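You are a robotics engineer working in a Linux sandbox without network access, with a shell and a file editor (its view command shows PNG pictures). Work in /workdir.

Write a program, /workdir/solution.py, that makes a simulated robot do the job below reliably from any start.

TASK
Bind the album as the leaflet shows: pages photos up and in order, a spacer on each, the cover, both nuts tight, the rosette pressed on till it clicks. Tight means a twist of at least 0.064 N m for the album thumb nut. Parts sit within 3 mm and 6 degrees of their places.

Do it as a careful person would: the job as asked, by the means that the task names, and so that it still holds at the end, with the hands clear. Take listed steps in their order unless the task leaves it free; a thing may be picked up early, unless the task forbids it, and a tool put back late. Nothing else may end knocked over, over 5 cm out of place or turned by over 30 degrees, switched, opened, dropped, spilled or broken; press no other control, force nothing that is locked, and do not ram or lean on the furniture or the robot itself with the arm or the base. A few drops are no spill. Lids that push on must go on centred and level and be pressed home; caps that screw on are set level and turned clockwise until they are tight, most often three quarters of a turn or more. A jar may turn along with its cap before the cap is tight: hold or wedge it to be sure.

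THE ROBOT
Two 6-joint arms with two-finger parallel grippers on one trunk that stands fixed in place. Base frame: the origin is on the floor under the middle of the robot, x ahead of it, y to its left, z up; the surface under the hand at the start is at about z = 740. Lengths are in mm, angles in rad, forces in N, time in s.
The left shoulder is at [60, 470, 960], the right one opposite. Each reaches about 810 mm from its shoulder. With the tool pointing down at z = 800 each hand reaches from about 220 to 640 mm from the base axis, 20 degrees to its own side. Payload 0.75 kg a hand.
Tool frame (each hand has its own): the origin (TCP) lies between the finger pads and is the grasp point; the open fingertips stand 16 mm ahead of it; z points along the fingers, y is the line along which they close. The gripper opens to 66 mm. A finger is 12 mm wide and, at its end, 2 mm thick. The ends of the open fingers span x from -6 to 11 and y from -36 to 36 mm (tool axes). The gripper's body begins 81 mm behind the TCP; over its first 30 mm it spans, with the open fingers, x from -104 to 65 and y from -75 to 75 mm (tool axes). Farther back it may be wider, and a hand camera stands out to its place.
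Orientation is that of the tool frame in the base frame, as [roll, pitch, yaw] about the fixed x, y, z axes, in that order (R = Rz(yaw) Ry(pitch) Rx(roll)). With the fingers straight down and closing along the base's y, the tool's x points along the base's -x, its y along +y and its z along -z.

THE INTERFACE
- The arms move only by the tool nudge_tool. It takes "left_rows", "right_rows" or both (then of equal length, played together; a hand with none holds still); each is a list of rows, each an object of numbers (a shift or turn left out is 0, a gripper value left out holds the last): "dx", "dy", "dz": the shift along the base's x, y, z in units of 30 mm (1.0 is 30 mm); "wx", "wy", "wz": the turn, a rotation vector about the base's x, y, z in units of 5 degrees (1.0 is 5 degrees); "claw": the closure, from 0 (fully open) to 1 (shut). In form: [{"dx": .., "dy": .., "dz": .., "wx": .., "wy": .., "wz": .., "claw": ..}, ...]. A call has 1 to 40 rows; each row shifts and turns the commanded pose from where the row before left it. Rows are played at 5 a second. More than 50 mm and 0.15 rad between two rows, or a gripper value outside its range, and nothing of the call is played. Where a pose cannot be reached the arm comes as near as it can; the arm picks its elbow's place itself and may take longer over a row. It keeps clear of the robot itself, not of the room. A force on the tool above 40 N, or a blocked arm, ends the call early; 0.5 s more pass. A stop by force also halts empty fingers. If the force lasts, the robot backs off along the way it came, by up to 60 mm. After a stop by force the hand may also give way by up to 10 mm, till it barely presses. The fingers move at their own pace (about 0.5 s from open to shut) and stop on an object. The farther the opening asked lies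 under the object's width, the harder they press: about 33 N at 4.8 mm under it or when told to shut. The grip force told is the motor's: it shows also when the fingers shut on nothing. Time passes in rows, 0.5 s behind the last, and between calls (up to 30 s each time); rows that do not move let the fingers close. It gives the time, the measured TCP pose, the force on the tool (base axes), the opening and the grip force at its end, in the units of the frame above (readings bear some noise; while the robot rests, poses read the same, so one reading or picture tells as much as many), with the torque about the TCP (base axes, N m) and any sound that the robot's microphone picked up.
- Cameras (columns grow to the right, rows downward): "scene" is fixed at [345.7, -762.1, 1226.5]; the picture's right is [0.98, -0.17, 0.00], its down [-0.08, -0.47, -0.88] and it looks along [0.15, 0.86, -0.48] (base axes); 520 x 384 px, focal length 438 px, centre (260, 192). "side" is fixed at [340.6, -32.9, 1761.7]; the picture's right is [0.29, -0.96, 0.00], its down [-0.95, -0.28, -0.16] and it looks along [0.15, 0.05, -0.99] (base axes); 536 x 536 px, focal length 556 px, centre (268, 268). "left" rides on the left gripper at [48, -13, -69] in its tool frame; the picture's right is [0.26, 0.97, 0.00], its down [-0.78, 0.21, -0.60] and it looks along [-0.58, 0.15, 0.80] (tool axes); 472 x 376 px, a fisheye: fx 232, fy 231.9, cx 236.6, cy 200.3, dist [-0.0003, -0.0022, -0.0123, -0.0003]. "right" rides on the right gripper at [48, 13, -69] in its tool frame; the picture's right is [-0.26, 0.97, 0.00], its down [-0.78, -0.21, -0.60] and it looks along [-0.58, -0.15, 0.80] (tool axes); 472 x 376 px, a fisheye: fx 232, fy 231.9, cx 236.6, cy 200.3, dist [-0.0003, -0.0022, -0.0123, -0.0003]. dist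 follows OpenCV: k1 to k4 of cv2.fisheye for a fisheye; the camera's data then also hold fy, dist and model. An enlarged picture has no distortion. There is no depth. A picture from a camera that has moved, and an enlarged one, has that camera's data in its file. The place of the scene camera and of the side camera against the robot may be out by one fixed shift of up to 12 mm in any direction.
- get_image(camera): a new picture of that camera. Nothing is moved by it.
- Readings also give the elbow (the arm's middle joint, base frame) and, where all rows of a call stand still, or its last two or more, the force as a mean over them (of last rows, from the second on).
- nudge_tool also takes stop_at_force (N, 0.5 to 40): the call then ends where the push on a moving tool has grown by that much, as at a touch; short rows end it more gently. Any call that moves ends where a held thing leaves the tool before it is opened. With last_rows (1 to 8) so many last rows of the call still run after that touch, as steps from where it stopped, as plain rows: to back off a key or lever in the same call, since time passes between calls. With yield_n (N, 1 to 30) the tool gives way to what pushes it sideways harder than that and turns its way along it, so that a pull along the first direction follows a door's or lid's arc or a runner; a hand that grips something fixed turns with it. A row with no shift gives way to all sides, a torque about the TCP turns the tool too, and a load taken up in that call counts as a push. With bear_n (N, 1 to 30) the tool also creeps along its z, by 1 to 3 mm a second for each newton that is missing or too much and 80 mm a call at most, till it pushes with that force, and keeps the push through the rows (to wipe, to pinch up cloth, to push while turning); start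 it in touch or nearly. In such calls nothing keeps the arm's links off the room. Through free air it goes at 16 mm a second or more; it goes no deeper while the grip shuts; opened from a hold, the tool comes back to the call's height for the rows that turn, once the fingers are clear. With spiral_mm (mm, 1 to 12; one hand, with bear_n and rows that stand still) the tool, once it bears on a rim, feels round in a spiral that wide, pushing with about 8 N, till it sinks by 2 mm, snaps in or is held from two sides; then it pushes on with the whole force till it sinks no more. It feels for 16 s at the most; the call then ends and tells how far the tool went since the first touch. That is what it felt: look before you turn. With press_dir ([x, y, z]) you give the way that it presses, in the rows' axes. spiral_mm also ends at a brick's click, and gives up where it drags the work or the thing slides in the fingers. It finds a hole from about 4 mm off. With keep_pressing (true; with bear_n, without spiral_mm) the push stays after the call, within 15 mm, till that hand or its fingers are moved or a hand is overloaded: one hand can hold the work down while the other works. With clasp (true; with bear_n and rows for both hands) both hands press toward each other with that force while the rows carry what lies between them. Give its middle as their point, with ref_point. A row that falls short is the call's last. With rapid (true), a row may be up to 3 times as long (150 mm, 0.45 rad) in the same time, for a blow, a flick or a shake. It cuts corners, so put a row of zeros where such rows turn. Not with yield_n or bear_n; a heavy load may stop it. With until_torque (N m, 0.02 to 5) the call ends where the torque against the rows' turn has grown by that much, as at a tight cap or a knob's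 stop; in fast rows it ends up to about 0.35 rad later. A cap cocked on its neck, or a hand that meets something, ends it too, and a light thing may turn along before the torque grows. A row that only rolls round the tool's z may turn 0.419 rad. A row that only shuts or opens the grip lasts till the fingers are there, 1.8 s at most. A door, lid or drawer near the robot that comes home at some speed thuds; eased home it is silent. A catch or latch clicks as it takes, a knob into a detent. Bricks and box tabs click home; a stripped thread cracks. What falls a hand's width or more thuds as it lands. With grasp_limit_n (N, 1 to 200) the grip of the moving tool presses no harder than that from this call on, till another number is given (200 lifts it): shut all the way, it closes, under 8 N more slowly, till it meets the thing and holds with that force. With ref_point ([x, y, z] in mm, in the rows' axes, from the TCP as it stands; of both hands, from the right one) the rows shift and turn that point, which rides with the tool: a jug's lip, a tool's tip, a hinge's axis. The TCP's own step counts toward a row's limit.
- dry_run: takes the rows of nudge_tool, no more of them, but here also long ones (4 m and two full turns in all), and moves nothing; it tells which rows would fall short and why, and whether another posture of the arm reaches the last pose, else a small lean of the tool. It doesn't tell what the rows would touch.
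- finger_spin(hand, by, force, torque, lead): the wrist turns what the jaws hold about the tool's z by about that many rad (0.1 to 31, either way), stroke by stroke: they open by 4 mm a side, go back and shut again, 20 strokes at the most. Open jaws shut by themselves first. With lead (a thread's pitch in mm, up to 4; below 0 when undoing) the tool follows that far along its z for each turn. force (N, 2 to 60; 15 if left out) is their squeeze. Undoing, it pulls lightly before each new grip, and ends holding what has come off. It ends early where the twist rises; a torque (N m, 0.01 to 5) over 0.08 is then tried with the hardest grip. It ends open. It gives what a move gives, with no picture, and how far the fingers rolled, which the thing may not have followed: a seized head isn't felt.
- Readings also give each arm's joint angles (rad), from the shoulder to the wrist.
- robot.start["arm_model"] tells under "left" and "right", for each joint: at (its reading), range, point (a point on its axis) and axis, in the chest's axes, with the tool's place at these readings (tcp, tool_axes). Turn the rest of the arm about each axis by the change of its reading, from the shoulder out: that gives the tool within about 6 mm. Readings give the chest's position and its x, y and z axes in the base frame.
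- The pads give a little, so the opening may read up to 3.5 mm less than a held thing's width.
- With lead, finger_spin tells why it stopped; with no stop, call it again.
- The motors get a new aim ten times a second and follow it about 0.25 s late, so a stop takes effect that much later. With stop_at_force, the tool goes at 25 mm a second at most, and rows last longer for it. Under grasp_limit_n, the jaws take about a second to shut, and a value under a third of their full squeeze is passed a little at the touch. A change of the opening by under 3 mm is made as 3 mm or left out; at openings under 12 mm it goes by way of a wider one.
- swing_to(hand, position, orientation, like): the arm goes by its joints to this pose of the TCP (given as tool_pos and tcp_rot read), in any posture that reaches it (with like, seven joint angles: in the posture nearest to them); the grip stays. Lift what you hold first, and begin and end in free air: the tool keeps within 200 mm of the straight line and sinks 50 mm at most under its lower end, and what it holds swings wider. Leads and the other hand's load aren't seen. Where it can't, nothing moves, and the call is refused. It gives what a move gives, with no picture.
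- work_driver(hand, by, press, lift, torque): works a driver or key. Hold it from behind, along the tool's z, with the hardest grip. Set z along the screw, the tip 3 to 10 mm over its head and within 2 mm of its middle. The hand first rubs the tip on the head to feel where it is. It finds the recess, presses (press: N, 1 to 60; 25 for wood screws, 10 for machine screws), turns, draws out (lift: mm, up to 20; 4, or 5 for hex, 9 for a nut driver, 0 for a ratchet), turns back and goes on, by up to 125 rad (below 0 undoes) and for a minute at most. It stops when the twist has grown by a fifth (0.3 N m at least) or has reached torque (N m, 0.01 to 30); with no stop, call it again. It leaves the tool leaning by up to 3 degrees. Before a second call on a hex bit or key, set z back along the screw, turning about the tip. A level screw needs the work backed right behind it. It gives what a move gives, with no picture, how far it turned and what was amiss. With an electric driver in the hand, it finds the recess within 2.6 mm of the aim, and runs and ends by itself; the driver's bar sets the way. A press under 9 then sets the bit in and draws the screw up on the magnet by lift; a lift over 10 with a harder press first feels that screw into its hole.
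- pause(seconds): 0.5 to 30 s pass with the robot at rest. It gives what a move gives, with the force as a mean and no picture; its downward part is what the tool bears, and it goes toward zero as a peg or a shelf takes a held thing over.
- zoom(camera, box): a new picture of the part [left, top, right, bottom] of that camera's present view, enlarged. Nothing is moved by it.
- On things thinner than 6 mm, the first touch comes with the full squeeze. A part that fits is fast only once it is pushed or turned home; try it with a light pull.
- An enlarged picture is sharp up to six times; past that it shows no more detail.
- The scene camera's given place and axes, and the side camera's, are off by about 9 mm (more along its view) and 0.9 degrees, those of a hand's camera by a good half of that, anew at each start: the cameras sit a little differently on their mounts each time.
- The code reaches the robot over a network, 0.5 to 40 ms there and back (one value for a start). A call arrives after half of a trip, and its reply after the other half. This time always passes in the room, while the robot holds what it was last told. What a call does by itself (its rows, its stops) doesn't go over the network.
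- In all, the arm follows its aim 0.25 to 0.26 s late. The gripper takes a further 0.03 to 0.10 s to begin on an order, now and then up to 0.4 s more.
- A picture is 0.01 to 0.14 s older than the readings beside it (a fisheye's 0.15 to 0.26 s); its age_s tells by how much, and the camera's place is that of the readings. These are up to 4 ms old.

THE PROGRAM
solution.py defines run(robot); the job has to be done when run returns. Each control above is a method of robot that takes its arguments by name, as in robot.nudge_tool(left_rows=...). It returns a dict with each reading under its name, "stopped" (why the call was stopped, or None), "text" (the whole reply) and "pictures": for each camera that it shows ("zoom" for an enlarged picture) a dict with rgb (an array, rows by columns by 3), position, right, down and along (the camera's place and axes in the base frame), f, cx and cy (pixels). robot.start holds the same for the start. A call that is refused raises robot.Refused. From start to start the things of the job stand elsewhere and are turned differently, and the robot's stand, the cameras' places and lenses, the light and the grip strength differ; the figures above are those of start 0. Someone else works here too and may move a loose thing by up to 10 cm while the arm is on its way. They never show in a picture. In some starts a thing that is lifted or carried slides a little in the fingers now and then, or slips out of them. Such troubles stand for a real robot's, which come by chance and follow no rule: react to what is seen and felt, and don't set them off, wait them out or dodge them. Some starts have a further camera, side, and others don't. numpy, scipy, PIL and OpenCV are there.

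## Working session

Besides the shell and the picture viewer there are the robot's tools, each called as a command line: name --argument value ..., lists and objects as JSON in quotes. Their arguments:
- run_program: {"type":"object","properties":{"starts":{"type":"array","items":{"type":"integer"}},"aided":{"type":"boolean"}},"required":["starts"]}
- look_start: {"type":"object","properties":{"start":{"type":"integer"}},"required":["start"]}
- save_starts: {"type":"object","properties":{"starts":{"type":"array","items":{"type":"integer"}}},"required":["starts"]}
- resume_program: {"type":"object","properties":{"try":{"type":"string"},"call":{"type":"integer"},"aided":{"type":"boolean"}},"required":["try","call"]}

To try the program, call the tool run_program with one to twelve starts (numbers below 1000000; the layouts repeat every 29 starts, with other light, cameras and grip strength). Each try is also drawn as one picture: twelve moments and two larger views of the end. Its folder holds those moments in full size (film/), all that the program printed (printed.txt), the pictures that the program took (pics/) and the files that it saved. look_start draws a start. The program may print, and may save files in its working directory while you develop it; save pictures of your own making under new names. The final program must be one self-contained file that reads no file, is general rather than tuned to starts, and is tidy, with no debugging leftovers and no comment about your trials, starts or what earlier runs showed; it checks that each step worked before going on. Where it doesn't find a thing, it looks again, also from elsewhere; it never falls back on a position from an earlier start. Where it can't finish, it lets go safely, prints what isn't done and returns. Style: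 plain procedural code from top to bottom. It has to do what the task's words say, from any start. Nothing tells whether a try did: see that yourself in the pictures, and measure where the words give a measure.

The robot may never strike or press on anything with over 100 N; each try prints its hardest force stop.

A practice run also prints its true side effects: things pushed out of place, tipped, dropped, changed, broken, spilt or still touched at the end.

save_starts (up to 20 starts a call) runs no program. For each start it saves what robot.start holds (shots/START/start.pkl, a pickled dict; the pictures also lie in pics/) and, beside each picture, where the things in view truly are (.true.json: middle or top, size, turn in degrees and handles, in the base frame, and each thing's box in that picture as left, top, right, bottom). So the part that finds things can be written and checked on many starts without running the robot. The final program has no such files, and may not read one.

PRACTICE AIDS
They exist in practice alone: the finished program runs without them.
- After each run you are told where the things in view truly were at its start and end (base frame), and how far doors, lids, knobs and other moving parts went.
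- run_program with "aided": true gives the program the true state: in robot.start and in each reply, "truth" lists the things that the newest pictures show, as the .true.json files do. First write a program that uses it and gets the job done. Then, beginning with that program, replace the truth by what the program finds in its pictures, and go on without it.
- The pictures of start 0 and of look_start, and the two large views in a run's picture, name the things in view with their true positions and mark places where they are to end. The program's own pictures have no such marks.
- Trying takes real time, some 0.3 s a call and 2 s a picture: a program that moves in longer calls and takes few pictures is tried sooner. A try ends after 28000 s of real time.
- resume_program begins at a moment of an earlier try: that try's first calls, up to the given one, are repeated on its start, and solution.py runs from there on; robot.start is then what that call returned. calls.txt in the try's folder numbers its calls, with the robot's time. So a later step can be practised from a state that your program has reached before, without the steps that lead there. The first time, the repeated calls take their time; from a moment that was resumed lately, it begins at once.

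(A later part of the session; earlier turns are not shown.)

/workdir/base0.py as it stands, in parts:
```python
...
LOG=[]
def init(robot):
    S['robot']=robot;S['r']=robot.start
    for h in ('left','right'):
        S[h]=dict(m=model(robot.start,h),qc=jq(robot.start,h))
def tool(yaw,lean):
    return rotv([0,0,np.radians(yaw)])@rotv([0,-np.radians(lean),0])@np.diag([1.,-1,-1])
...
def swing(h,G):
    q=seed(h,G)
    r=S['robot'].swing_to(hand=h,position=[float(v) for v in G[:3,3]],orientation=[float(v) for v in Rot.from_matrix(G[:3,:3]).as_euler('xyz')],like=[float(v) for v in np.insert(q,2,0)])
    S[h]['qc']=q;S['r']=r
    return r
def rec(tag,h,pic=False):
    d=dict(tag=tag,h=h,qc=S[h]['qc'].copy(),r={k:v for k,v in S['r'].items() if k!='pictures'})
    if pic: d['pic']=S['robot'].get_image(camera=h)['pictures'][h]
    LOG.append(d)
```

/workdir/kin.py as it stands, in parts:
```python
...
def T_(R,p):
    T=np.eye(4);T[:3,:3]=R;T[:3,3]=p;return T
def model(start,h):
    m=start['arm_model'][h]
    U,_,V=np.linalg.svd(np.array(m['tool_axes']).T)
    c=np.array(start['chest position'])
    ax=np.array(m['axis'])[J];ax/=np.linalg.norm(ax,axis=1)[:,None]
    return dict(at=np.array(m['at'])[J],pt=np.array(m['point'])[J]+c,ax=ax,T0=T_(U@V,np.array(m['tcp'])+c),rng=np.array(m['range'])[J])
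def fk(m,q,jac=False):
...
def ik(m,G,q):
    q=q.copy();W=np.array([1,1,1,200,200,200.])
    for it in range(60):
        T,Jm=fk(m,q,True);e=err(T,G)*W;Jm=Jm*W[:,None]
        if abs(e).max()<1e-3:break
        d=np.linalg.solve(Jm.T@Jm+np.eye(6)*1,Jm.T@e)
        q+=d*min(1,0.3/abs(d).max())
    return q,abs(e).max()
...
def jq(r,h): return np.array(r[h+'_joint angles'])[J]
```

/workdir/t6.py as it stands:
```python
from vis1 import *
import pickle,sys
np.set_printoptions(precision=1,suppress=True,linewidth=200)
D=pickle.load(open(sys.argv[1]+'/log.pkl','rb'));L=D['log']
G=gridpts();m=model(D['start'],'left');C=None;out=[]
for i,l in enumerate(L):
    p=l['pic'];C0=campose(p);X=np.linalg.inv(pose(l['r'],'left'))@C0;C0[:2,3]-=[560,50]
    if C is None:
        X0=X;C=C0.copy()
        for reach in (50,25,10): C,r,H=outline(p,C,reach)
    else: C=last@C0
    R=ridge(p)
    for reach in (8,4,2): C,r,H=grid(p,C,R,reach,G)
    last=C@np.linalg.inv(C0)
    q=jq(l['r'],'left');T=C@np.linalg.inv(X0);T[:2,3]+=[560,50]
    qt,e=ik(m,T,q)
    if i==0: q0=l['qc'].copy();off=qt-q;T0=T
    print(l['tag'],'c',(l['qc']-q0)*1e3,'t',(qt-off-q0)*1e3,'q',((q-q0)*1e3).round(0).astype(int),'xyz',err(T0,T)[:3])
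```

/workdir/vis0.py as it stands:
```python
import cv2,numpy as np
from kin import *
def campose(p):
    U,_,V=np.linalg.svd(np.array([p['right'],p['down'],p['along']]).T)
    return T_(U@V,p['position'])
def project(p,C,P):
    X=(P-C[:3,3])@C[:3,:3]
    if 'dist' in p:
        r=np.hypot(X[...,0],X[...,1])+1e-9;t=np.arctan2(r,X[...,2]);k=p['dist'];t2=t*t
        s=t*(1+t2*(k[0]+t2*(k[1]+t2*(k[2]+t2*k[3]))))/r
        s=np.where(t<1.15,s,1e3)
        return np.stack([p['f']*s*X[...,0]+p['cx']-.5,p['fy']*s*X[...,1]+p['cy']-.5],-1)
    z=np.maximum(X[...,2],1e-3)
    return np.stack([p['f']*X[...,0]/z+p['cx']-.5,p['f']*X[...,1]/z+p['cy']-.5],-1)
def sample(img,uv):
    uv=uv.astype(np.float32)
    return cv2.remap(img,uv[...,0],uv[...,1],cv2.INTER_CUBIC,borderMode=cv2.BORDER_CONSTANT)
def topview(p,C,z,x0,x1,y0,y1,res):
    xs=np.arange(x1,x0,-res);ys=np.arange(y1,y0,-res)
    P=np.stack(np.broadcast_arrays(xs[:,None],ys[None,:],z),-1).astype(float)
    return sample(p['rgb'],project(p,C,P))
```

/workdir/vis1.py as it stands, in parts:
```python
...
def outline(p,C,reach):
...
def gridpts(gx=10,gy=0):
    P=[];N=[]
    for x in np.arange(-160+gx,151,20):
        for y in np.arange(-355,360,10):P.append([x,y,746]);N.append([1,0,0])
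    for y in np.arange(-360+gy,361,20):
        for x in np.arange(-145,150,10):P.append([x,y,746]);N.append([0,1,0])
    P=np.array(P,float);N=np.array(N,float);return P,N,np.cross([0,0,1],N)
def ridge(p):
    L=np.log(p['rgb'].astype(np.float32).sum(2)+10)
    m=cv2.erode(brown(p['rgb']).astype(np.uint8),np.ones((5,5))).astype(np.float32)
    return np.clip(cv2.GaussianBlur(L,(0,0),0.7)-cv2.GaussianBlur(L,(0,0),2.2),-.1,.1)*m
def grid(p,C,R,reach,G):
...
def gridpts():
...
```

```bash
cd /workdir; R=$(ls -d runs/* | tail -1); echo $R; cat $R/printed.txt; python3 t6.py $R
```

```text
runs/006_start0
still c [0. 0. 0. 0. 0. 0.] t [ 0.5  8.7  0.1 -4.9 -1.4  3.4] q [ 1  9  0 -5 -1  3] xyz [0. 0. 0.]
still c [0. 0. 0. 0. 0. 0.] t [ 0.5  9.5 -0.6 -4.3 -0.4  2.5] q [ 1  9  0 -5 -1  3] xyz [-0.1  0.1 -0.3]
still c [0. 0. 0. 0. 0. 0.] t [ 0.6  9.6  0.3 -4.4 -0.8  2.8] q [ 1  9  0 -5 -1  3] xyz [-0.2  0.2 -0.7]
still c [0. 0. 0. 0. 0. 0.] t [ 0.7  9.8  1.1 -4.7 -1.1  3.2] q [ 1 11  0 -5 -1  3] xyz [-0.4  0.3 -1. ]
still c [0. 0. 0. 0. 0. 0.] t [ 0.5 10.4  0.5 -3.8 -0.4  2.3] q [ 1 11  0 -3 -1  3] xyz [-0.4  0.3 -1.3]
still c [0. 0. 0. 0. 0. 0.] t [ 0.7 10.2  2.1 -4.6 -1.3  3.3] q [ 1 11  2 -3 -1  3] xyz [-0.6  0.4 -1.6]
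sweep1 c [0. 1. 0. 0. 0. 0.] t [ 0.5 10.3  3.9 -4.  -1.4  2.9] q [ 1 11  4 -3 -1  3] xyz [-0.8  0.9 -2.3]
sweep1 c [0. 2. 0. 0. 0. 0.] t [ 0.6 10.8  4.9 -3.2 -1.1  3. ] q [ 1 11  4 -3 -1  3] xyz [-1.2  1.1 -3.1]
sweep1 c [0. 3. 0. 0. 0. 0.] t [ 0.5 11.1  5.3 -1.9 -1.4  2.7] q [ 1 11  5 -2 -1  3] xyz [-1.4  1.1 -3.5]
sweep1 c [0. 4. 0. 0. 0. 0.] t [ 0.5 11.2  6.  -2.1 -1.8  3.2] q [ 1 13  5 -2 -1  3] xyz [-1.5  1.2 -3.8]
sweep1 c [0. 5. 0. 0. 0. 0.] t [ 0.6 12.2  8.8 -2.  -2.5  5.1] q [ 1 13  9  0 -2  5] xyz [-2.   1.6 -5.3]
sweep1 c [0. 6. 0. 0. 0. 0.] t [ 0.4 12.4  8.6  1.2 -2.3  3.8] q [ 1 13  9  0 -2  3] xyz [-2.3  1.6 -5.6]
sweep1 c [0. 7. 0. 0. 0. 0.] t [ 0.6 12.3  9.4  0.6 -2.6  4.5] q [ 1 13  9  0 -2  3] xyz [-2.4  1.6 -5.8]
sweep1 c [0. 8. 0. 0. 0. 0.] t [ 0.5 12.9  9.3  0.9 -2.6  4.1] q [ 1 13  9  0 -2  3] xyz [-2.5  1.7 -6.1]
sweep1 c [0. 9. 0. 0. 0. 0.] t [ 0.6 13.3 13.7  0.7 -3.1  7.2] q [ 1 13 14  0 -4  6] xyz [-3.2  2.5 -7.8]
sweep1 c [ 0. 10.  0.  0.  0.  0.] t [ 0.6 13.  15.8  0.1 -5.1  8.1] q [ 1 14 14  0 -4  6] xyz [-3.3  2.6 -8.3]
sweep1 c [ 0. 11.  0.  0.  0.  0.] t [ 0.5 16.6 14.6  0.8 -0.   7. ] q [ 1 18 14  0  1  6] xyz [ -3.8   3.5 -10.2]
sweep1 c [ 0. 12.  0.  0.  0.  0.] t [ 0.5 17.6 13.9  0.9  1.1  5.6] q [ 1 18 14  0  1  6] xyz [ -3.8   3.7 -10.6]
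sweep1 c [ 0. 13.  0.  0.  0.  0.] t [ 0.7 17.7 14.1  0.4  0.9  6.3] q [ 1 18 14  0  1  6] xyz [ -3.8   3.7 -10.7]
sweep1 c [ 0. 14.  0.  0.  0.  0.] t [ 0.5 20.2 13.7  0.6  0.9  5.9] q [ 1 20 14  0  1  6] xyz [ -3.8   3.8 -12.1]
sweep2 c [ 0.  14.   1.5  0.   0.   0. ] t [ 0.6 20.7 13.3  0.5  1.1  5.7] q [ 1 21 14  0  1  6] xyz [ -3.8   3.8 -12.2]
sweep2 c [ 0. 14.  3.  0.  0.  0.] t [ 0.5 20.9 14.4 -1.2 -1.2  8.1] q [ 1 21 16 -2 -2  8] xyz [ -3.7   3.7 -12.5]
sweep2 c [ 0.  14.   4.5  0.   0.   0. ] t [ 0.4 20.8 15.9 -1.6 -1.9  8.6] q [ 1 21 16 -2 -2  8] xyz [ -3.8   4.  -12.9]
sweep2 c [ 0. 14.  6.  0.  0.  0.] t [ 0.6 20.8 20.9  1.1 -5.1  0.2] q [ 1 21 21  2 -4 -1] xyz [ -4.8   4.2 -14.7]
sweep2 c [ 0.  14.   7.5  0.   0.   0. ] t [ 0.5 21.2 22.   1.3 -5.3  0.2] q [ 1 21 21  2 -4 -1] xyz [ -5.    4.5 -15.3]
sweep2 c [ 0. 14.  9.  0.  0.  0.] t [ 0.4 21.6 27.5  1.5 -9.4  0.4] q [ 1 21 28  2 -9 -1] xyz [ -5.8   5.  -17.3]
sweep2 c [ 0.  14.  10.5  0.   0.   0. ] t [  0.3  21.4  29.    1.4 -10.3   1.3] q [ 1 21 28  2 -9  1] xyz [ -5.9   5.2 -17.7]
sweep2 c [ 0. 14. 12.  0.  0.  0.] t [ 0.4 21.7 28.8  0.2 -8.1  7.8] q [ 1 21 30  0 -8  8] xyz [ -5.9   5.6 -17.8]
sweep2 c [ 0.  14.  13.5  0.   0.   0. ] t [ 0.3 21.5 29.4 -0.7 -7.   8.4] q [ 1 21 30  4 -8 -2] xyz [ -5.9   6.  -17.8]
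sweep2 c [ 0. 14. 15.  0.  0.  0.] t [ 0.3 21.7 30.5  4.8 -6.9 -1. ] q [ 1 21 30  5 -8 -2] xyz [ -6.8   6.  -18.8]
sweep2 c [ 0.  14.  16.5  0.   0.   0. ] t [ 0.4 21.9 33.5  2.9 -7.3  1. ] q [ 1 21 33  4 -8 -1] xyz [ -7.2   6.6 -19.7]
sweep2 c [ 0. 14. 18.  0.  0.  0.] t [ 0.3 21.6 34.6  2.8 -8.1  1. ] q [ 1 21 33  4 -8 -1] xyz [ -7.2   6.8 -19.8]
sweep2 c [ 0.  14.  19.5  0.   0.   0. ] t [ 0.3 21.8 34.6  1.7 -7.9  2.4] q [ 1 21 33  2 -8  1] xyz [ -7.1   6.9 -19.9]
sweep2 c [ 0. 14. 21.  0.  0.  0.] t [ 0.3 22.2 39.3 -1.2 -9.3  7.9] q [ 1 23 38 -2 -9  6] xyz [ -7.5   7.9 -21.4]
sweep5 c [ 0. 14. 21.  0.  0.  2.] t [ 0.2 22.3 39.3 -0.9 -9.   7.5] q [ 1 23 38 -2 -9  6] xyz [ -7.6   7.9 -21.5]
sweep5 c [ 0. 14. 21.  0.  0.  4.] t [ 0.5 22.7 39.  -1.3 -8.3  7.7] q [ 1 23 38 -2 -9  6] xyz [ -7.7   7.9 -21.7]
sweep5 c [ 0. 14. 21.  0.  0.  6.] t [ 0.6 22.8 39.1 -1.2 -8.1  7.5] q [ 1 23 40 -2 -9  6] xyz [ -7.7   8.  -21.8]
sweep5 c [ 0. 14. 21.  0.  0.  8.] t [ 0.5 22.6 39.5 -2.6 -1.5 15.9] q [ 1 23 38 -3 -2 15] xyz [ -8.    9.4 -21.9]
sweep5 c [ 0. 14. 21.  0.  0. 10.] t [ 0.5 22.8 39.1 -2.1 -1.4 15.6] q [ 1 23 38 -2 -2 15] xyz [ -8.    9.3 -21.9]
sweep5 c [ 0. 14. 21.  0.  0. 12.] t [ 0.5 22.9 38.9 -1.6 -1.6 15.9] q [ 1 23 38 -2 -2 15] xyz [ -8.1   9.2 -21.9]
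sweep5 c [ 0. 14. 21.  0.  0. 14.] t [ 0.7 23.3 38.  -1.6 -1.1 15.9] q [ 1 23 38 -2 -2 15] xyz [ -8.1   9.  -21.9]
sweep5 c [ 0. 14. 21.  0.  0. 16.] t [ 0.7 23.5 37.5 -1.2 -0.9 15.7] q [ 1 23 38 -2 -2 15] xyz [ -8.    8.9 -21.8]
sweep5 c [ 0. 14. 21.  0.  0. 18.] t [ 0.7 23.6 37.4 -1.1 -1.2 15.5] q [ 1 23 37 -2 -2 15] xyz [ -8.    8.9 -21.9]
sweep5 c [ 0. 14. 21.  0.  0. 20.] t [ 0.9 23.8 35.9 -1.1  1.5 22.9] q [ 1 23 37 -2  1 22] xyz [ -8.    9.  -21.6]
sweep5 c [ 0. 14. 21.  0.  0. 22.] t [ 0.9 23.8 35.8 -1.2  1.2 23.3] q [ 3 25 35 -2  1 22] xyz [ -8.    8.9 -21.5]
sweep5 c [ 0. 14. 21.  0.  0. 24.] t [ 1.2 24.3 34.8 -1.6  1.8 23.9] q [ 3 25 35 -2  1 24] xyz [ -8.    8.7 -21.5]
sweep5 c [ 0. 14. 21.  0.  0. 26.] t [ 1.  24.3 34.5 -1.   1.8 23.4] q [ 3 25 35 -2  1 24] xyz [ -7.9   8.7 -21.4]
sweep5 c [ 0. 14. 21.  0.  0. 28.] t [ 1.1 24.6 33.9 -0.8  2.3 30.1] q [ 3 25 33 -2  1 31] xyz [ -7.9   8.6 -21.4]
sweep4 c [ 0. 14. 21.  0.  2. 28.] t [ 1.1 24.7 33.9 -0.8  2.1 30.2] q [ 3 25 33 -2  1 31] xyz [ -7.9   8.6 -21.4]
sweep4 c [ 0. 14. 21.  0.  4. 28.] t [ 1.1 24.8 33.7 -0.8  2.4 30.2] q [ 3 25 33 -2  1 31] xyz [ -7.9   8.7 -21.5]
sweep4 c [ 0. 14. 21.  0.  6. 28.] t [ 1.  24.8 33.9 -0.6  2.2 30.1] q [ 3 25 33 -2  1 31] xyz [ -7.9   8.7 -21.5]
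sweep4 c [ 0. 14. 21.  0.  8. 28.] t [ 1.2 24.8 38.  -1.1  1.7 35.1] q [ 3 25 37 -2  1 34] xyz [ -8.6   9.5 -22.8]
sweep4 c [ 0. 14. 21.  0. 10. 28.] t [ 1.2 24.9 38.  -1.8  1.9 34.9] q [ 3 25 38 -2  1 34] xyz [ -8.5   9.6 -22.9]
sweep4 c [ 0. 14. 21.  0. 12. 28.] t [ 1.2 24.9 41.3 -3.3  1.9 37.4] q [ 3 25 40 -3  1 36] xyz [ -8.9  10.4 -23.9]
sweep4 c [ 0. 14. 21.  0. 14. 28.] t [ 1.1 25.1 41.1 -2.9  2.4 36.8] q [ 3 25 42 -3  1 36] xyz [ -8.9  10.5 -23.9]
sweep4 c [ 0. 14. 21.  0. 16. 28.] t [ 1.  24.9 41.7 -3.1  2.3 37. ] q [ 3 25 42 -3  1 36] xyz [ -9.   10.6 -24. ]
sweep4 c [ 0. 14. 21.  0. 18. 28.] t [ 0.9 24.6 42.1  4.7 10.2 26.1] q [ 3 25 40  5 10 25] xyz [-10.6  11.7 -24.8]
sweep4 c [ 0. 14. 21.  0. 20. 28.] t [ 1.  25.2 40.4  4.9 11.5 25.7] q [ 3 25 40  5 11 25] xyz [-10.4  11.6 -24.7]
sweep4 c [ 0. 14. 21.  0. 22. 28.] t [ 0.9 24.9 36.7  4.7 19.9 27.9] q [ 1 25 35  5 20 27] xyz [-10.3  12.3 -23.5]
sweep4 c [ 0. 14. 21.  0. 24. 28.] t [ 0.9 25.2 36.3  4.6 20.3 28. ] q [ 1 25 35  5 20 27] xyz [-10.3  12.3 -23.5]
sweep4 c [ 0. 14. 21.  0. 26. 28.] t [ 0.8 25.3 36.1  4.8 20.5 27.7] q [ 1 25 35  5 20 27] xyz [-10.2  12.4 -23.5]
sweep4 c [ 0. 14. 21.  0. 28. 28.] t [ 0.9 25.3 36.5  4.1 20.2 28.3] q [ 1 26 35  5 20 27] xyz [-10.2  12.4 -23.6]
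sweep0 c [ 0.5 14.  21.   0.  28.  28. ] t [ 0.8 25.1 37.1  3.9 19.8 28.6] q [ 1 26 35  4 20 27] xyz [-10.2  12.5 -23.6]
sweep0 c [ 1. 14. 21.  0. 28. 28.] t [ 0.8 25.6 36.4  4.2 20.7 30.2] q [ 1 26 35  4 20 29] xyz [-10.2  12.5 -23.7]
sweep0 c [ 1.5 14.  21.   0.  28.  28. ] t [ 0.7 25.8 36.4  4.4 21.1 29.8] q [ 1 26 37  4 20 29] xyz [-10.3  12.6 -23.9]
sweep0 c [ 2. 14. 21.  0. 28. 28.] t [ 0.8 25.6 37.   4.1 20.8 30. ] q [ 1 26 37  4 20 29] xyz [-10.3  12.7 -24. ]
sweep0 c [ 2.5 14.  21.   0.  28.  28. ] t [ 0.7 25.7 36.9  4.4 21.  29.6] q [ 1 26 37  4 20 29] xyz [-10.3  12.7 -24. ]
sweep0 c [ 3. 14. 21.  0. 28. 28.] t [ 0.5 25.7 37.   4.6 21.1 29.5] q [ 1 26 37  4 20 29] xyz [-10.3  12.8 -24. ]
sweep0 c [ 3.5 14.  21.   0.  28.  28. ] t [ 0.9 25.8 36.9  4.  21.4 30.1] q [ 1 26 37  4 20 29] xyz [-10.4  12.8 -24. ]
sweep0 c [ 4. 14. 21.  0. 28. 28.] t [ 0.7 25.8 36.7  4.3 21.5 29.8] q [ 1 26 37  4 22 29] xyz [-10.3  12.8 -24. ]
sweep0 c [ 4.5 14.  21.   0.  28.  28. ] t [ 0.9 26.  36.4  4.2 21.8 29.8] q [ 1 26 35  4 22 29] xyz [-10.4  12.7 -24. ]
sweep0 c [ 5. 14. 21.  0. 28. 28.] t [ 0.9 26.2 36.   4.2 22.3 29.7] q [ 3 26 35  4 22 29] xyz [-10.4  12.7 -24. ]
sweep0 c [ 5.5 14.  21.   0.  28.  28. ] t [ 0.9 26.  36.4  4.1 21.9 29.9] q [ 3 26 35  4 22 29] xyz [-10.4  12.7 -24. ]
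sweep0 c [ 6. 14. 21.  0. 28. 28.] t [ 1.1 26.1 36.   3.9 23.5 30. ] q [ 3 26 35  4 24 29] xyz [-10.5  12.9 -23.9]
sweep0 c [ 6.5 14.  21.   0.  28.  28. ] t [ 2.1 26.7 34.6  4.4 24.6 28.1] q [ 3 26 35  4 24 29] xyz [-10.8  12.4 -23.9]
sweep0 c [ 7. 14. 21.  0. 28. 28.] t [ 2.2 26.6 34.8  4.2 24.6 28.3] q [ 3 26 35  4 24 29] xyz [-10.8  12.4 -23.9]
sweep3 c [ 7. 14. 21.  2. 28. 28.] t [ 3.  26.5 35.1  4.  24.4 28.6] q [ 4 26 35  4 24 29] xyz [-11.2  12.1 -23.9]
sweep3 c [ 7. 14. 21.  4. 28. 28.] t [ 4.  26.2 36.1  3.  23.8 29.7] q [ 4 26 35  4 24 29] xyz [-11.5  11.8 -24. ]
sweep3 c [ 7. 14. 21.  6. 28. 28.] t [ 4.  26.5 35.6  3.7 24.2 30.8] q [ 4 26 35  4 24 31] xyz [-11.6  11.7 -24. ]
sweep3 c [ 7. 14. 21.  8. 28. 28.] t [ 4.5 26.7 35.6  4.1 24.4 33.7] q [ 6 26 35  4 24 32] xyz [-11.9  11.5 -24.2]
sweep3 c [ 7. 14. 21. 10. 28. 28.] t [ 4.6 26.6 36.2  4.2 24.2 33.6] q [ 6 26 35  4 24 32] xyz [-12.   11.6 -24.4]
sweep3 c [ 7. 14. 21. 12. 28. 28.] t [ 5.3 26.6 37.   4.3 24.  35.2] q [ 6 26 37  4 24 34] xyz [-12.4  11.4 -24.6]
sweep3 c [ 7. 14. 21. 14. 28. 28.] t [ 5.6 26.8 36.9 14.8 24.7 30.1] q [ 6 26 37 16 24 29] xyz [-14.   10.8 -25.6]
sweep3 c [ 7. 14. 21. 16. 28. 28.] t [ 5.5 27.1 36.1 15.4 25.5 29.5] q [ 6 26 37 16 24 29] xyz [-13.9  10.7 -25.5]
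sweep3 c [ 7. 14. 21. 18. 28. 28.] t [ 5.7 27.  36.8 15.4 25.2 30.2] q [ 6 26 37 16 24 29] xyz [-14.1  10.7 -25.7]
sweep3 c [ 7. 14. 21. 20. 28. 28.] t [ 5.6 26.7 37.7 15.6 24.7 30.8] q [ 6 26 37 16 24 31] xyz [-14.2  10.8 -25.8]
sweep3 c [ 7. 14. 21. 22. 28. 28.] t [ 5.6 26.6 42.7 15.8 24.1 33.9] q [ 6 26 42 16 24 32] xyz [-15.1  11.9 -27.4]
sweep3 c [ 7. 14. 21. 24. 28. 28.] t [ 5.6 26.4 43.3 16.  23.3 34.9] q [ 6 26 42 16 24 34] xyz [-15.2  11.8 -27.5]
sweep3 c [ 7. 14. 21. 26. 28. 28.] t [ 5.7 26.5 43.1 22.9 23.1 34.5] q [ 6 26 42 23 22 34] xyz [-16.   11.3 -28. ]
sweep3 c [ 7. 14. 21. 28. 28. 28.] t [ 5.9 26.3 43.7 22.6 22.1 35.2] q [ 6 26 42 23 20 34] xyz [-16.1  11.1 -28. ]
cart0 c [ 7.7 12.9 23.1 27.5 27.5 29.3] t [ 5.9 26.3 48.1 22.8 18.6 37.4] q [ 6 26 47 23 18 38] xyz [-16.7  11.5 -29.4]
cart0 c [ 8.5 11.7 25.2 27.  27.  30.7] t [ 6.  26.2 48.7 22.7 18.4 37.5] q [ 6 26 49 23 17 38] xyz [-16.8  11.6 -29.5]
cart0 c [ 9.2 10.6 27.3 26.5 26.5 32. ] t [ 6.1 25.9 51.4 22.6 17.8 40.9] q [ 6 26 51 23 17 39] xyz [-17.2  12.  -30.2]
cart0 c [10.   9.5 29.4 26.  26.  33.4] t [ 6.2 25.7 54.2 22.6 16.8 41.9] q [ 6 26 54 23 17 41] xyz [-17.7  12.4 -31. ]
cart0 c [10.7  8.4 31.5 25.5 25.5 34.7] t [ 6.4 25.3 55.  22.2 16.4 42.3] q [ 6 25 54 23 15 41] xyz [-17.8  12.4 -31. ]
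cart0 c [11.5  7.3 33.6 25.  25.  36. ] t [ 7.4 25.2 55.2 22.8 16.3 43.3] q [ 8 25 54 23 15 43] xyz [-18.3  11.9 -31. ]
cart0 c [12.2  6.2 35.7 24.5 24.5 37.4] t [ 8.8 24.6 56.4 22.3 15.6 45.1] q [10 25 54 23 15 45] xyz [-19.   11.5 -31. ]
cart0 c [13.   5.1 37.8 24.  24.1 38.7] t [ 9.1 24.5 56.7 21.9 15.7 45.5] q [10 25 56 23 15 45] xyz [-19.1  11.4 -31. ]
cart0 c [13.7  4.  39.8 23.5 23.6 40.1] t [ 9.1 24.1 58.6 22.2 15.5 46.6] q [10 25 58 23 15 46] xyz [-19.4  11.8 -31.4]
cart0 c [14.5  2.9 41.9 23.  23.1 41.4] t [10.6 24.  58.9 22.1 15.7 47.5] q [11 25 59 23 15 48] xyz [-20.   11.3 -31.4]
cart1 c [15.1  4.3 39.3 23.3 24.4 41.2] t [10.8 23.4 61.4 21.7 15.2 48.6] q [11 23 59 23 15 48] xyz [-20.4  11.7 -31.9]
cart1 c [15.7  5.7 36.6 23.6 25.8 41. ] t [10.8 23.2 61.3 21.9 15.4 48.4] q [11 23 59 23 15 48] xyz [-20.5  11.6 -31.7]
cart1 c [16.2  7.1 34.  24.  27.1 40.8] t [10.7 22.9 61.1 22.5 15.6 47.7] q [11 23 59 23 15 48] xyz [-20.5  11.6 -31.6]
cart1 c [16.8  8.5 31.4 24.3 28.5 40.6] t [12.8 22.7 61.3 21.6 15.3 49.3] q [13 23 59 23 15 48] xyz [-21.2  10.7 -31.4]
cart1 c [17.4  9.9 28.7 24.6 29.8 40.4] t [12.9 22.8 60.4 21.9 15.9 48.8] q [13 23 59 23 15 48] xyz [-21.1  10.6 -31.2]
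cart1 c [18.  11.3 26.  24.9 31.2 40.3] t [13.1 22.8 57.8 22.1 16.8 48.5] q [13 23 58 21 15 48] xyz [-20.9  10.  -30.4]
cart1 c [18.6 12.7 23.4 25.3 32.5 40.1] t [15.1 22.8 56.9 21.9 17.4 48.9] q [17 23 56 21 17 48] xyz [-21.5   9.1 -30.2]
cart1 c [19.2 14.2 20.7 25.6 33.9 39.9] t [15.4 22.8 56.6 21.3 17.4 49.3] q [17 23 56 21 17 48] xyz [-21.5   9.  -30. ]
cart1 c [19.8 15.6 18.  25.9 35.2 39.6] t [15.6 22.6 51.7 21.8 19.2 49. ] q [17 23 51 21 18 48] xyz [-20.8   8.  -28.4]
cart1 c [20.3 17.  15.3 26.2 36.6 39.4] t [17.2 22.8 48.2 22.3 22.2 48.5] q [18 23 47 21 22 48] xyz [-21.1   7.1 -27.5]
cart2 c [20.3 17.7 15.8 25.8 35.6 40.2] t [17.4 23.  47.3 22.2 22.7 48.5] q [18 23 47 21 22 48] xyz [-21.1   6.9 -27.3]
cart2 c [20.3 18.4 16.3 25.4 34.6 40.9] t [17.4 23.  47.1 22.2 22.6 48.8] q [18 23 45 21 22 48] xyz [-21.    6.8 -27.2]
cart2 c [20.3 19.1 16.8 25.  33.6 41.6] t [17.5 23.1 47.  22.2 22.4 48.7] q [18 23 45 21 22 48] xyz [-21.    6.8 -27.3]
cart2 c [20.3 19.8 17.2 24.6 32.5 42.3] t [17.8 23.3 47.  21.6 22.4 49.3] q [18 23 45 21 22 48] xyz [-21.1   6.7 -27.3]
cart2 c [20.3 20.5 17.7 24.2 31.5 43.1] t [17.8 23.7 46.3 22.  23.1 52.7] q [18 23 45 21 22 52] xyz [-21.1   6.7 -27.4]
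cart2 c [20.3 21.2 18.2 23.8 30.5 43.8] t [17.8 23.5 47.2 22.  22.2 52.5] q [18 25 45 21 22 52] xyz [-21.2   6.7 -27.5]
cart2 c [20.3 21.9 18.6 23.4 29.5 44.5] t [18.1 23.7 47.8 20.9 20.6 55.3] q [18 25 47 21 20 55] xyz [-21.2   6.5 -27.7]
cart2 c [20.3 22.6 19.1 22.9 28.5 45.2] t [18.1 24.  47.7 21.  20.4 55.1] q [18 25 47 21 20 55] xyz [-21.2   6.4 -27.8]
cart2 c [20.3 23.3 19.5 22.5 27.5 45.9] t [18.2 24.2 47.5 21.  20.3 55. ] q [18 25 47 21 20 55] xyz [-21.2   6.4 -27.9]
cart2 c [20.3 24.  20.  22.1 26.5 46.7] t [18.2 24.4 47.6 20.9 19.8 54.9] q [18 25 47 21 20 55] xyz [-21.2   6.3 -28. ]
```

```bash
cd /workdir; cat > t7.py <<'E'
from kin import *
import pickle
np.set_printoptions(precision=2,suppress=True,linewidth=200)
D=pickle.load(open('runs/006_start0/log.pkl','rb'));L=D['log']
m=model(D['start'],'left');pq=None
for l in L[5:90]:
    G=fk(m,l['qc']);R=Rot.from_matrix(G[:3,:3]);q=jq(l['r'],'left')
    e=R.as_euler('xyz');e[0]%=2*np.pi
    d=(q-pq)*1e3 if pq is not None else q*0;pq=q
    print(l['tag'],G[:3,3],e*100,R.as_quat()*100,d.round().astype(int) if abs(d).max()>3.9 else '')
E
python3 t7.py
```

```text
still [500.  60. 880.] [314.16 -57.6    0.  ] [95.88  0.   28.4   0.  ] 
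sweep1 [499.95  60.06 879.4 ] [314.25 -57.53  -0.05] [95.89 -0.01 28.37 -0.04] 
sweep1 [499.9   60.13 878.81] [314.34 -57.47  -0.1 ] [95.9  -0.02 28.34 -0.07] 
sweep1 [499.85  60.19 878.21] [314.44 -57.41  -0.15] [95.91 -0.03 28.31 -0.11] 
sweep1 [499.8   60.25 877.62] [314.53 -57.34  -0.2 ] [95.92 -0.04 28.28 -0.15] 
sweep1 [499.74  60.32 877.02] [314.62 -57.28  -0.25] [95.93 -0.06 28.25 -0.19] [ 0  0  4  2 -1  2]
sweep1 [499.69  60.38 876.43] [314.71 -57.22  -0.3 ] [95.94 -0.07 28.22 -0.22] 
sweep1 [499.64  60.45 875.83] [314.81 -57.16  -0.35] [95.94 -0.08 28.19 -0.26] 
sweep1 [499.59  60.51 875.24] [314.9  -57.09  -0.4 ] [95.95 -0.09 28.16 -0.3 ] 
sweep1 [499.53  60.58 874.64] [314.99 -57.03  -0.45] [95.96 -0.1  28.13 -0.34] [ 0  0  5  0 -2  3]
sweep1 [499.48  60.64 874.05] [315.08 -56.97  -0.5 ] [95.97 -0.11 28.1  -0.37] 
sweep1 [499.43  60.71 873.46] [315.18 -56.9   -0.55] [95.98 -0.12 28.07 -0.41] [0 4 0 0 5 0]
sweep1 [499.37  60.78 872.86] [315.27 -56.84  -0.6 ] [95.99 -0.13 28.04 -0.45] 
sweep1 [499.32  60.85 872.27] [315.36 -56.78  -0.65] [96.   -0.14 28.01 -0.48] 
sweep1 [499.26  60.91 871.67] [315.45 -56.71  -0.7 ] [96.   -0.15 27.98 -0.52] 
sweep2 [499.01  61.23 871.15] [315.59 -56.62  -0.77] [96.02 -0.17 27.93 -0.58] 
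sweep2 [498.75  61.55 870.63] [315.73 -56.52  -0.85] [96.03 -0.19 27.89 -0.63] 
sweep2 [498.5   61.86 870.11] [315.86 -56.43  -0.92] [96.04 -0.2  27.84 -0.69] 
sweep2 [498.24  62.18 869.59] [316.   -56.33  -0.99] [96.06 -0.22 27.8  -0.75] [ 0  0  5  4 -2 -9]
sweep2 [497.98  62.5  869.07] [316.14 -56.24  -1.07] [96.07 -0.24 27.75 -0.8 ] 
sweep2 [497.73  62.82 868.55] [316.27 -56.14  -1.14] [96.08 -0.25 27.71 -0.86] [ 0  0  7  0 -5  0]
sweep2 [497.47  63.13 868.03] [316.41 -56.04  -1.21] [96.09 -0.27 27.66 -0.91] 
sweep2 [497.21  63.45 867.51] [316.55 -55.95  -1.28] [96.11 -0.29 27.62 -0.97] [ 0  0  2 -2  1  7]
sweep2 [496.95  63.77 866.99] [316.68 -55.85  -1.36] [96.12 -0.3  27.57 -1.03] [  0   0   0   4   0 -10]
sweep2 [496.69  64.1  866.48] [316.82 -55.76  -1.43] [96.13 -0.32 27.53 -1.08] 
sweep2 [496.43  64.42 865.96] [316.95 -55.66  -1.5 ] [96.14 -0.34 27.48 -1.14] 
sweep2 [496.17  64.74 865.45] [317.09 -55.57  -1.57] [96.16 -0.35 27.43 -1.19] 
sweep2 [495.91  65.06 864.93] [317.22 -55.47  -1.64] [96.17 -0.37 27.39 -1.25] 
sweep2 [495.65  65.38 864.42] [317.36 -55.37  -1.71] [96.18 -0.39 27.34 -1.31] [ 0  2  5 -4 -1  5]
sweep5 [495.65  65.38 864.42] [317.24 -55.38  -1.48] [96.18 -0.29 27.34 -1.28] 
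sweep5 [495.65  65.38 864.42] [317.11 -55.39  -1.24] [96.18 -0.19 27.35 -1.25] 
sweep5 [495.65  65.38 864.42] [316.99 -55.39  -1.01] [96.18 -0.1  27.35 -1.22] 
sweep5 [495.65  65.38 864.42] [316.87 -55.4   -0.77] [96.18 -0.   27.35 -1.2 ] [ 0  0 -2 -1  7  9]
sweep5 [495.65  65.38 864.42] [316.74 -55.4   -0.54] [96.18  0.09 27.35 -1.17] 
sweep5 [495.65  65.38 864.42] [316.62 -55.41  -0.3 ] [96.18  0.19 27.35 -1.14] 
sweep5 [495.65  65.38 864.42] [316.49 -55.41  -0.07] [96.18  0.29 27.35 -1.11] 
sweep5 [495.65  65.38 864.42] [316.37 -55.42   0.17] [96.18  0.38 27.35 -1.09] 
sweep5 [495.65  65.38 864.42] [316.25 -55.42   0.4 ] [96.18  0.48 27.35 -1.06] 
sweep5 [495.65  65.38 864.42] [316.12 -55.42   0.64] [96.18  0.57 27.35 -1.03] [0 0 0 0 3 7]
sweep5 [495.65  65.38 864.42] [316.   -55.43   0.87] [96.18  0.67 27.36 -1.  ] 
sweep5 [495.65  65.38 864.42] [315.87 -55.43   1.11] [96.18  0.77 27.36 -0.98] 
sweep5 [495.65  65.38 864.42] [315.75 -55.44   1.34] [96.18  0.86 27.36 -0.95] 
sweep5 [495.65  65.38 864.42] [315.63 -55.44   1.58] [96.18  0.96 27.36 -0.92] [ 0  0 -2  0  0  7]
sweep4 [495.51  65.75 864.34] [315.81 -55.36   1.58] [96.18  0.99 27.32 -1.01] 
sweep4 [495.38  66.12 864.27] [316.   -55.29   1.58] [96.19  1.01 27.28 -1.1 ] 
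sweep4 [495.24  66.49 864.2 ] [316.18 -55.21   1.58] [96.2   1.04 27.25 -1.19] 
sweep4 [495.1   66.86 864.13] [316.36 -55.14   1.59] [96.21  1.06 27.21 -1.28] [0 0 4 0 0 3]
sweep4 [494.97  67.22 864.06] [316.55 -55.07   1.59] [96.22  1.09 27.17 -1.37] 
sweep4 [494.83  67.59 863.99] [316.73 -54.99   1.59] [96.23  1.11 27.14 -1.45] 
sweep4 [494.69  67.96 863.92] [316.92 -54.92   1.59] [96.24  1.14 27.1  -1.54] 
sweep4 [494.55  68.33 863.85] [317.1  -54.84   1.59] [96.25  1.17 27.06 -1.63] 
sweep4 [494.41  68.7  863.78] [317.29 -54.77   1.6 ] [96.26  1.19 27.03 -1.72] [  0   0  -2   8   9 -11]
sweep4 [494.27  69.07 863.71] [317.47 -54.69   1.6 ] [96.26  1.22 26.99 -1.81] 
sweep4 [494.13  69.43 863.65] [317.65 -54.62   1.6 ] [96.27  1.24 26.95 -1.9 ] [-2  0 -5  0  9  2]
sweep4 [493.99  69.8  863.58] [317.84 -54.54   1.61] [96.28  1.27 26.91 -1.99] 
sweep4 [493.85  70.17 863.51] [318.02 -54.47   1.61] [96.29  1.29 26.88 -2.08] 
sweep4 [493.71  70.54 863.45] [318.2  -54.39   1.61] [96.3   1.32 26.84 -2.16] 
sweep0 [493.51  70.32 863.45] [318.2  -54.39   1.56] [96.3   1.3  26.84 -2.16] 
sweep0 [493.31  70.1  863.45] [318.2  -54.39   1.51] [96.3   1.27 26.84 -2.15] 
sweep0 [493.11  69.89 863.45] [318.2  -54.39   1.46] [96.3   1.25 26.84 -2.14] 
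sweep0 [492.91  69.67 863.45] [318.2  -54.39   1.41] [96.3   1.22 26.84 -2.14] 
sweep0 [492.71  69.45 863.45] [318.2  -54.39   1.36] [96.3   1.2  26.84 -2.13] 
sweep0 [492.51  69.24 863.45] [318.2  -54.39   1.31] [96.3   1.18 26.84 -2.12] 
sweep0 [492.31  69.02 863.45] [318.2  -54.39   1.26] [96.3   1.15 26.84 -2.12] 
sweep0 [492.11  68.81 863.45] [318.2  -54.39   1.21] [96.3   1.13 26.84 -2.11] 
sweep0 [491.91  68.59 863.45] [318.2  -54.39   1.16] [96.3   1.1  26.85 -2.1 ] 
sweep0 [491.71  68.37 863.45] [318.2  -54.39   1.11] [96.3   1.08 26.85 -2.1 ] 
sweep0 [491.51  68.16 863.45] [318.2  -54.39   1.06] [96.3   1.06 26.85 -2.09] 
sweep0 [491.31  67.94 863.45] [318.2  -54.39   1.01] [96.3   1.03 26.85 -2.08] 
sweep0 [491.11  67.73 863.45] [318.2  -54.39   0.96] [96.3   1.01 26.85 -2.08] 
sweep0 [490.9   67.51 863.45] [318.2  -54.39   0.91] [96.3   0.98 26.85 -2.07] 
sweep3 [490.65  67.39 863.29] [318.07 -54.25   1.06] [96.32  1.03 26.78 -2.03] 
sweep3 [490.39  67.26 863.13] [317.94 -54.1    1.2 ] [96.34  1.08 26.7  -1.98] 
sweep3 [490.14  67.14 862.97] [317.8  -53.95   1.34] [96.36  1.13 26.63 -1.93] 
sweep3 [489.88  67.01 862.81] [317.67 -53.8    1.48] [96.38  1.18 26.56 -1.89] 
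sweep3 [489.62  66.88 862.65] [317.54 -53.66   1.62] [96.4   1.23 26.49 -1.84] 
sweep3 [489.37  66.76 862.49] [317.4  -53.51   1.76] [96.42  1.28 26.42 -1.8 ] 
sweep3 [489.11  66.63 862.33] [317.27 -53.36   1.89] [96.44  1.32 26.35 -1.75] [ 0  0  0 12  0 -5]
sweep3 [488.85  66.5  862.17] [317.14 -53.21   2.03] [96.46  1.37 26.27 -1.71] 
sweep3 [488.6   66.38 862.02] [317.01 -53.06   2.17] [96.48  1.42 26.2  -1.66] 
sweep3 [488.34  66.25 861.86] [316.88 -52.91   2.31] [96.5   1.47 26.13 -1.61] 
sweep3 [488.08  66.12 861.7 ] [316.75 -52.76   2.45] [96.52  1.52 26.06 -1.57] [0 0 5 0 0 1]
sweep3 [487.82  65.99 861.55] [316.62 -52.62   2.58] [96.54  1.57 25.99 -1.52] 
sweep3 [487.57  65.86 861.39] [316.49 -52.47   2.72] [96.56  1.62 25.91 -1.48] [ 0  0  0  7 -2  0]
sweep3 [487.31  65.73 861.24] [316.36 -52.32   2.86] [96.58  1.66 25.84 -1.43] 
```

```bash
cd /workdir; cat > t8.py <<'E'
from kin import *
import pickle
np.set_printoptions(precision=1,suppress=True,linewidth=200)
def playfit(C,Q):
    d=np.arange(0,20,.5)[:,None]*1e-3;g=np.arange(-10,30,.5)[None,:]*1e-3
    x=Q[0]+0*d*g;E=0
    for c,q in zip(C,Q):
        x=np.clip(x,c+g-d,c+g+d);E=E+(x-q)**2
    i,j=np.unravel_index(E.argmin(),E.shape)
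    return np.array([np.sqrt(E.min()/len(C)),d[i,0],g[0,j]])*1e3
def rd(v,s):return np.round(v/s)*s
reps={'none':lambda R,s:R,'euler':lambda R,s:Rot.from_euler('xyz',rd(R.as_euler('xyz'),s)),'rotvec':lambda R,s:Rot.from_rotvec(rd(R.as_rotvec(),s)),'quat':lambda R,s:Rot.from_quat(rd(R.as_quat(),s/2)),
 'mat':lambda R,s:Rot.from_matrix(rd(R.as_matrix(),s))}
for run in ('006','005'):
  D=pickle.load(open(f'runs/{run}_start0/log.pkl','rb'));L=D['log'];h='left'
  m=model(D['start'],h)
  S=[l for l in L if l['h']==h and l['tag'][:4] in('swee','cart')]
  Q=np.array([jq(l['r'],h) for l in S])
  for name,f in reps.items():
   for s in (.005,np.radians(.5),.01,.02):
    C=[]
    for l in S:
        G=fk(m,l['qc']);G=T_(f(Rot.from_matrix(G[:3,:3]),s).as_matrix(),np.round(G[:3,3]))
        C.append(ik(m,G,l['qc'])[0])
    C=np.array(C)
    print(run,name,'%.4f'%s,*[playfit(C[:,j],Q[:,j]) for j in range(6)])
    if name=='none':break
E
python3 t8.py
```

```text
006 none 0.0050 [ 1.   3.  -0.5] [ 1.8  7.  14. ] [ 3.7  7.5 21.5] [ 3.   1.  -0.5] [ 3.9  4.5 -6. ] [3.3 0.  4. ]
006 euler 0.0050 [1.1 4.  0.5] [ 1.5  7.5 13.5] [ 3.9  7.5 20. ] [2.6 3.  0.5] [ 3.4  3.5 -6.5] [3.1 2.5 3.5]
006 euler 0.0087 [ 1.1  3.5 -0.5] [ 1.3  7.5 12. ] [ 4.6 10.5 21.5] [2.5 5.5 0.5] [ 4.4 18.   0.5] [5.1 1.5 5.5]
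006 euler 0.0100 [0.9 4.  1.5] [ 1.4  7.5 12.5] [ 4.5 10.  22. ] [3.  9.  1.5] [ 3.7  8.5 -6.5] [5.2 1.  6.5]
006 euler 0.0200 [1.3 4.  1. ] [ 2. 11. 12.] [ 4.8 14.  18. ] [ 3.1 11.  -1. ] [ 4.5 19.5 -2.5] [ 7.8 15.5  8.5]
006 rotvec 0.0050 [1.  4.  0.5] [ 1.4  7.  13. ] [ 3.8  8.  21.5] [2.6 2.5 0. ] [ 3.9  7.  -5. ] [3.5 1.  4.5]
006 rotvec 0.0087 [1.  3.  0.5] [ 1.4  8.  14. ] [ 3.4  8.  19.5] [ 3.5  4.  -0.5] [ 3.9 10.5 -3.5] [4.1 1.5 5. ]
006 rotvec 0.0100 [0.9 3.  0.5] [ 1.   8.  13.5] [ 3.9  7.5 19.5] [ 3.5  5.  -1.5] [ 3.7  6.5 -6. ] [5.2 1.5 7. ]
006 rotvec 0.0200 [1. 5. 0.] [2.3 6.5 9.5] [ 7.9 13.  22.5] [ 3.6 10.   1.5] [ 7.2 19.5 -4. ] [5.7 4.  3. ]
006 quat 0.0050 [ 1.   3.  -0.5] [ 1.4  7.  13. ] [ 4.1  9.  23. ] [2.9 4.5 0. ] [ 4.   7.5 -7. ] [3.6 1.  5. ]
006 quat 0.0087 [ 1.   3.  -0.5] [ 1.3  8.  14. ] [ 3.9  6.5 19. ] [2.9 8.  2. ] [ 4.1  5.  -5. ] [4.8 6.  6. ]
006 quat 0.0100 [1. 4. 0.] [ 1.6  8.  13.5] [ 3.8  8.5 18. ] [2.8 4.5 0.5] [ 4.3  6.  -4. ] [5.  3.5 4.5]
006 quat 0.0200 [1.2 4.5 1. ] [ 1.9 10.5 15. ] [ 4.7  7.5 17. ] [ 3.1 13.   3. ] [ 5.4  8.5 -3.5] [5.7 7.5 6.5]
006 mat 0.0050 [1.  4.  0.5] [ 1.4  7.5 14. ] [ 3.7  7.5 20. ] [2.6 3.  0. ] [ 3.8  2.  -6. ] [3.2 2.5 4.5]
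006 mat 0.0087 [ 0.9  3.  -0.5] [ 1.5  7.5 13.5] [ 3.8  8.  21.5] [2.8 8.  1.5] [ 3.6  3.5 -7. ] [3.6 1.5 4. ]
006 mat 0.0100 [ 1.   3.  -0.5] [ 1.9  6.5 13. ] [ 4.8 10.5 21.5] [2.8 7.5 0.5] [ 5.1  8.5 -4. ] [5.8 6.  7. ]
006 mat 0.0200 [1. 5. 0.] [ 1.7  7.5 12.5] [ 4.5  7.5 20. ] [ 6.3 12.5  2.5] [ 4.  11.5 -1. ] [ 7.8 16.5 14. ]
005 none 0.0050 [0.5 2.  0. ] [ 3. 15. 24.] [ 3.6  5.  11.5] [2.4 2.5 3.5] [ 4.   2.  -0.5] [ 3.2  3.5 -1.5]
005 euler 0.0050 [0.4 3.  0. ] [ 2.6 15.  24. ] [ 3.6  4.5 10. ] [2.6 3.5 2.5] [ 4.1  3.  -0.5] [3.2 4.  0.5]
005 euler 0.0087 [ 0.5  2.5 -0.5] [ 2.3 16.  23. ] [ 3.6  6.  10.5] [3.1 5.5 2.5] [4.4 8.  1. ] [ 3.4  3.5 -0.5]
005 euler 0.0100 [ 0.5  2.5 -1. ] [ 2.8 16.5 24. ] [4.  6.  9.5] [3.4 5.5 2.5] [4.8 5.5 1. ] [ 5.1  4.  -2.5]
005 euler 0.0200 [ 0.9  4.  -1. ] [ 1.6 17.  22. ] [ 4.8 11.   8.5] [5.1 9.5 4. ] [ 6.2 13.  -1. ] [ 6.5 13.  -1. ]
005 rotvec 0.0050 [0.5 2.5 0. ] [ 3.  15.5 25. ] [ 3.5  5.5 11. ] [2.5 2.  2. ] [3.3 3.5 0. ] [3.2 2.5 0. ]
005 rotvec 0.0087 [0.5 2.5 0. ] [ 2.5 15.  23. ] [ 3.5  6.5 11. ] [2.4 2.5 2. ] [ 3.7  5.  -0.5] [3.4 3.  0. ]
005 rotvec 0.0100 [0.5 2.5 0. ] [ 2.6 16.5 24.5] [ 3.6  7.  10.5] [3.3 5.5 1.5] [ 3.7  5.  -0.5] [3.7 5.  0.5]
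005 rotvec 0.0200 [ 1.   3.  -1.5] [ 2.8 16.  20.5] [ 5.5  9.5 12. ] [4.1 7.  4.5] [ 5.9 14.  -1. ] [ 5.8  9.  -2. ]
005 quat 0.0050 [ 0.4  2.  -0.5] [ 3.2 15.5 24.5] [ 3.6  5.5 11.5] [3.  3.5 2.5] [ 3.9  4.5 -0.5] [ 3.7  5.  -1.5]
005 quat 0.0087 [0.5 3.  0. ] [ 3.  15.  23.5] [ 3.4  7.5 12.5] [3.2 5.5 1.5] [ 3.5  6.5 -2. ] [3.4 4.5 1. ]
005 quat 0.0100 [ 0.7  3.  -1. ] [ 2.3 16.5 23. ] [ 4.   7.  11.5] [3.7 7.  0.5] [ 4.8  7.  -0.5] [5.2 4.5 0.5]
005 quat 0.0200 [1.2 5.  0.5] [ 3.5 18.  23.5] [ 5.4 11.  14. ] [ 4.9 10.5  1. ] [ 5.2 12.5 -1.5] [ 4.9 17.5  2. ]
005 mat 0.0050 [0.4 2.5 0. ] [ 2.8 15.  24. ] [ 3.5  4.5 11.5] [2.5 2.5 2.5] [ 3.8  1.5 -1. ] [ 3.2  2.5 -0.5]
005 mat 0.0087 [0.6 3.  0. ] [ 3.3 15.5 24. ] [ 3.7  7.5 13.5] [2.8 4.5 2.5] [ 4.3  6.  -1. ] [3.4 5.  0.5]
005 mat 0.0100 [0.9 3.  0. ] [ 3.1 16.  23.5] [ 3.7  7.5 13.5] [3.1 5.5 1. ] [ 3.8  7.  -1. ] [4. 6. 2.]
005 mat 0.0200 [ 1.1  4.5 -0.5] [ 2.8 16.5 22.5] [ 4.6 13.5 13.5] [ 5.6 15.5  2. ] [ 4.9 12.  -2. ] [ 5.  16.   1.5]
```

```bash
cd /workdir; cat > exp.py <<'E'
def run(robot):
    init(robot)
    try:
        swing('right',T_(tool(0,20),[330,-300,950]))
        h='left'
        for yaw,lean in ((0,0),(0,33)):
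          for ax in (2,1,0):
            swing(h,T_(tool(yaw,lean),[420,150,900]))
            for k in range(50):
                S['r']=robot.nudge_tool(left_rows=[{'w'+'xyz'[ax]:float(np.degrees(.001)/5)}]);rec(f'rot{lean}_{ax}',h)
        swing(h,T_(tool(0,33),[420,150,900]))
        for k in range(40):
            S['r']=robot.nudge_tool(left_rows=[{'dx':-.2/30},{},{}]);rec('x',h,True)
    finally:
        pickle.dump(dict(log=LOG,start=robot.start),open('log.pkl','wb'))
E
cat kin.py base0.py exp.py > solution.py
cat > t9.py <<'E'
from vis1 import *
import pickle,sys
import matplotlib;matplotlib.use('Agg');import matplotlib.pyplot as plt
D=pickle.load(open(sys.argv[1]+'/log.pkl','rb'));L=D['log']
tags=list(dict.fromkeys(l['tag'] for l in L))
f,A=plt.subplots(3,3,figsize=(16,12));A=A.ravel()
for a,t in zip(A,tags):
    Q=np.array([jq(l['r'],'left') for l in L if l['tag']==t]);q0=[l['qc'] for l in L if l['tag']==t][0]
    a.plot(np.arange(len(Q))+1,(Q-q0)*1e3,'.-');a.set_title(t);a.grid()
a.legend('124567')
G=gridpts();C=None;P=[]
for l in L:
    if 'pic' not in l: continue
    p=l['pic']
    if C is None:
        C=campose(p);C[:2,3]-=[560,50]
        for reach in (50,25,10): C,r,H=outline(p,C,reach)
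    R=ridge(p)
    for reach in (8,4,2): C,r,H=grid(p,C,R,reach,G)
    P.append(C[:3]@[0,0,90,1])
A[7].plot(np.array(P)-P[0],'.-');A[7].grid()
plt.tight_layout();plt.savefig('v/a.png',dpi=80)
E
python3 -c "import matplotlib"
```

```text
Traceback (most recent call last):
  File "<string>", line 1, in <module>
    import matplotlib
ModuleNotFoundError: No module named 'matplotlib'
```

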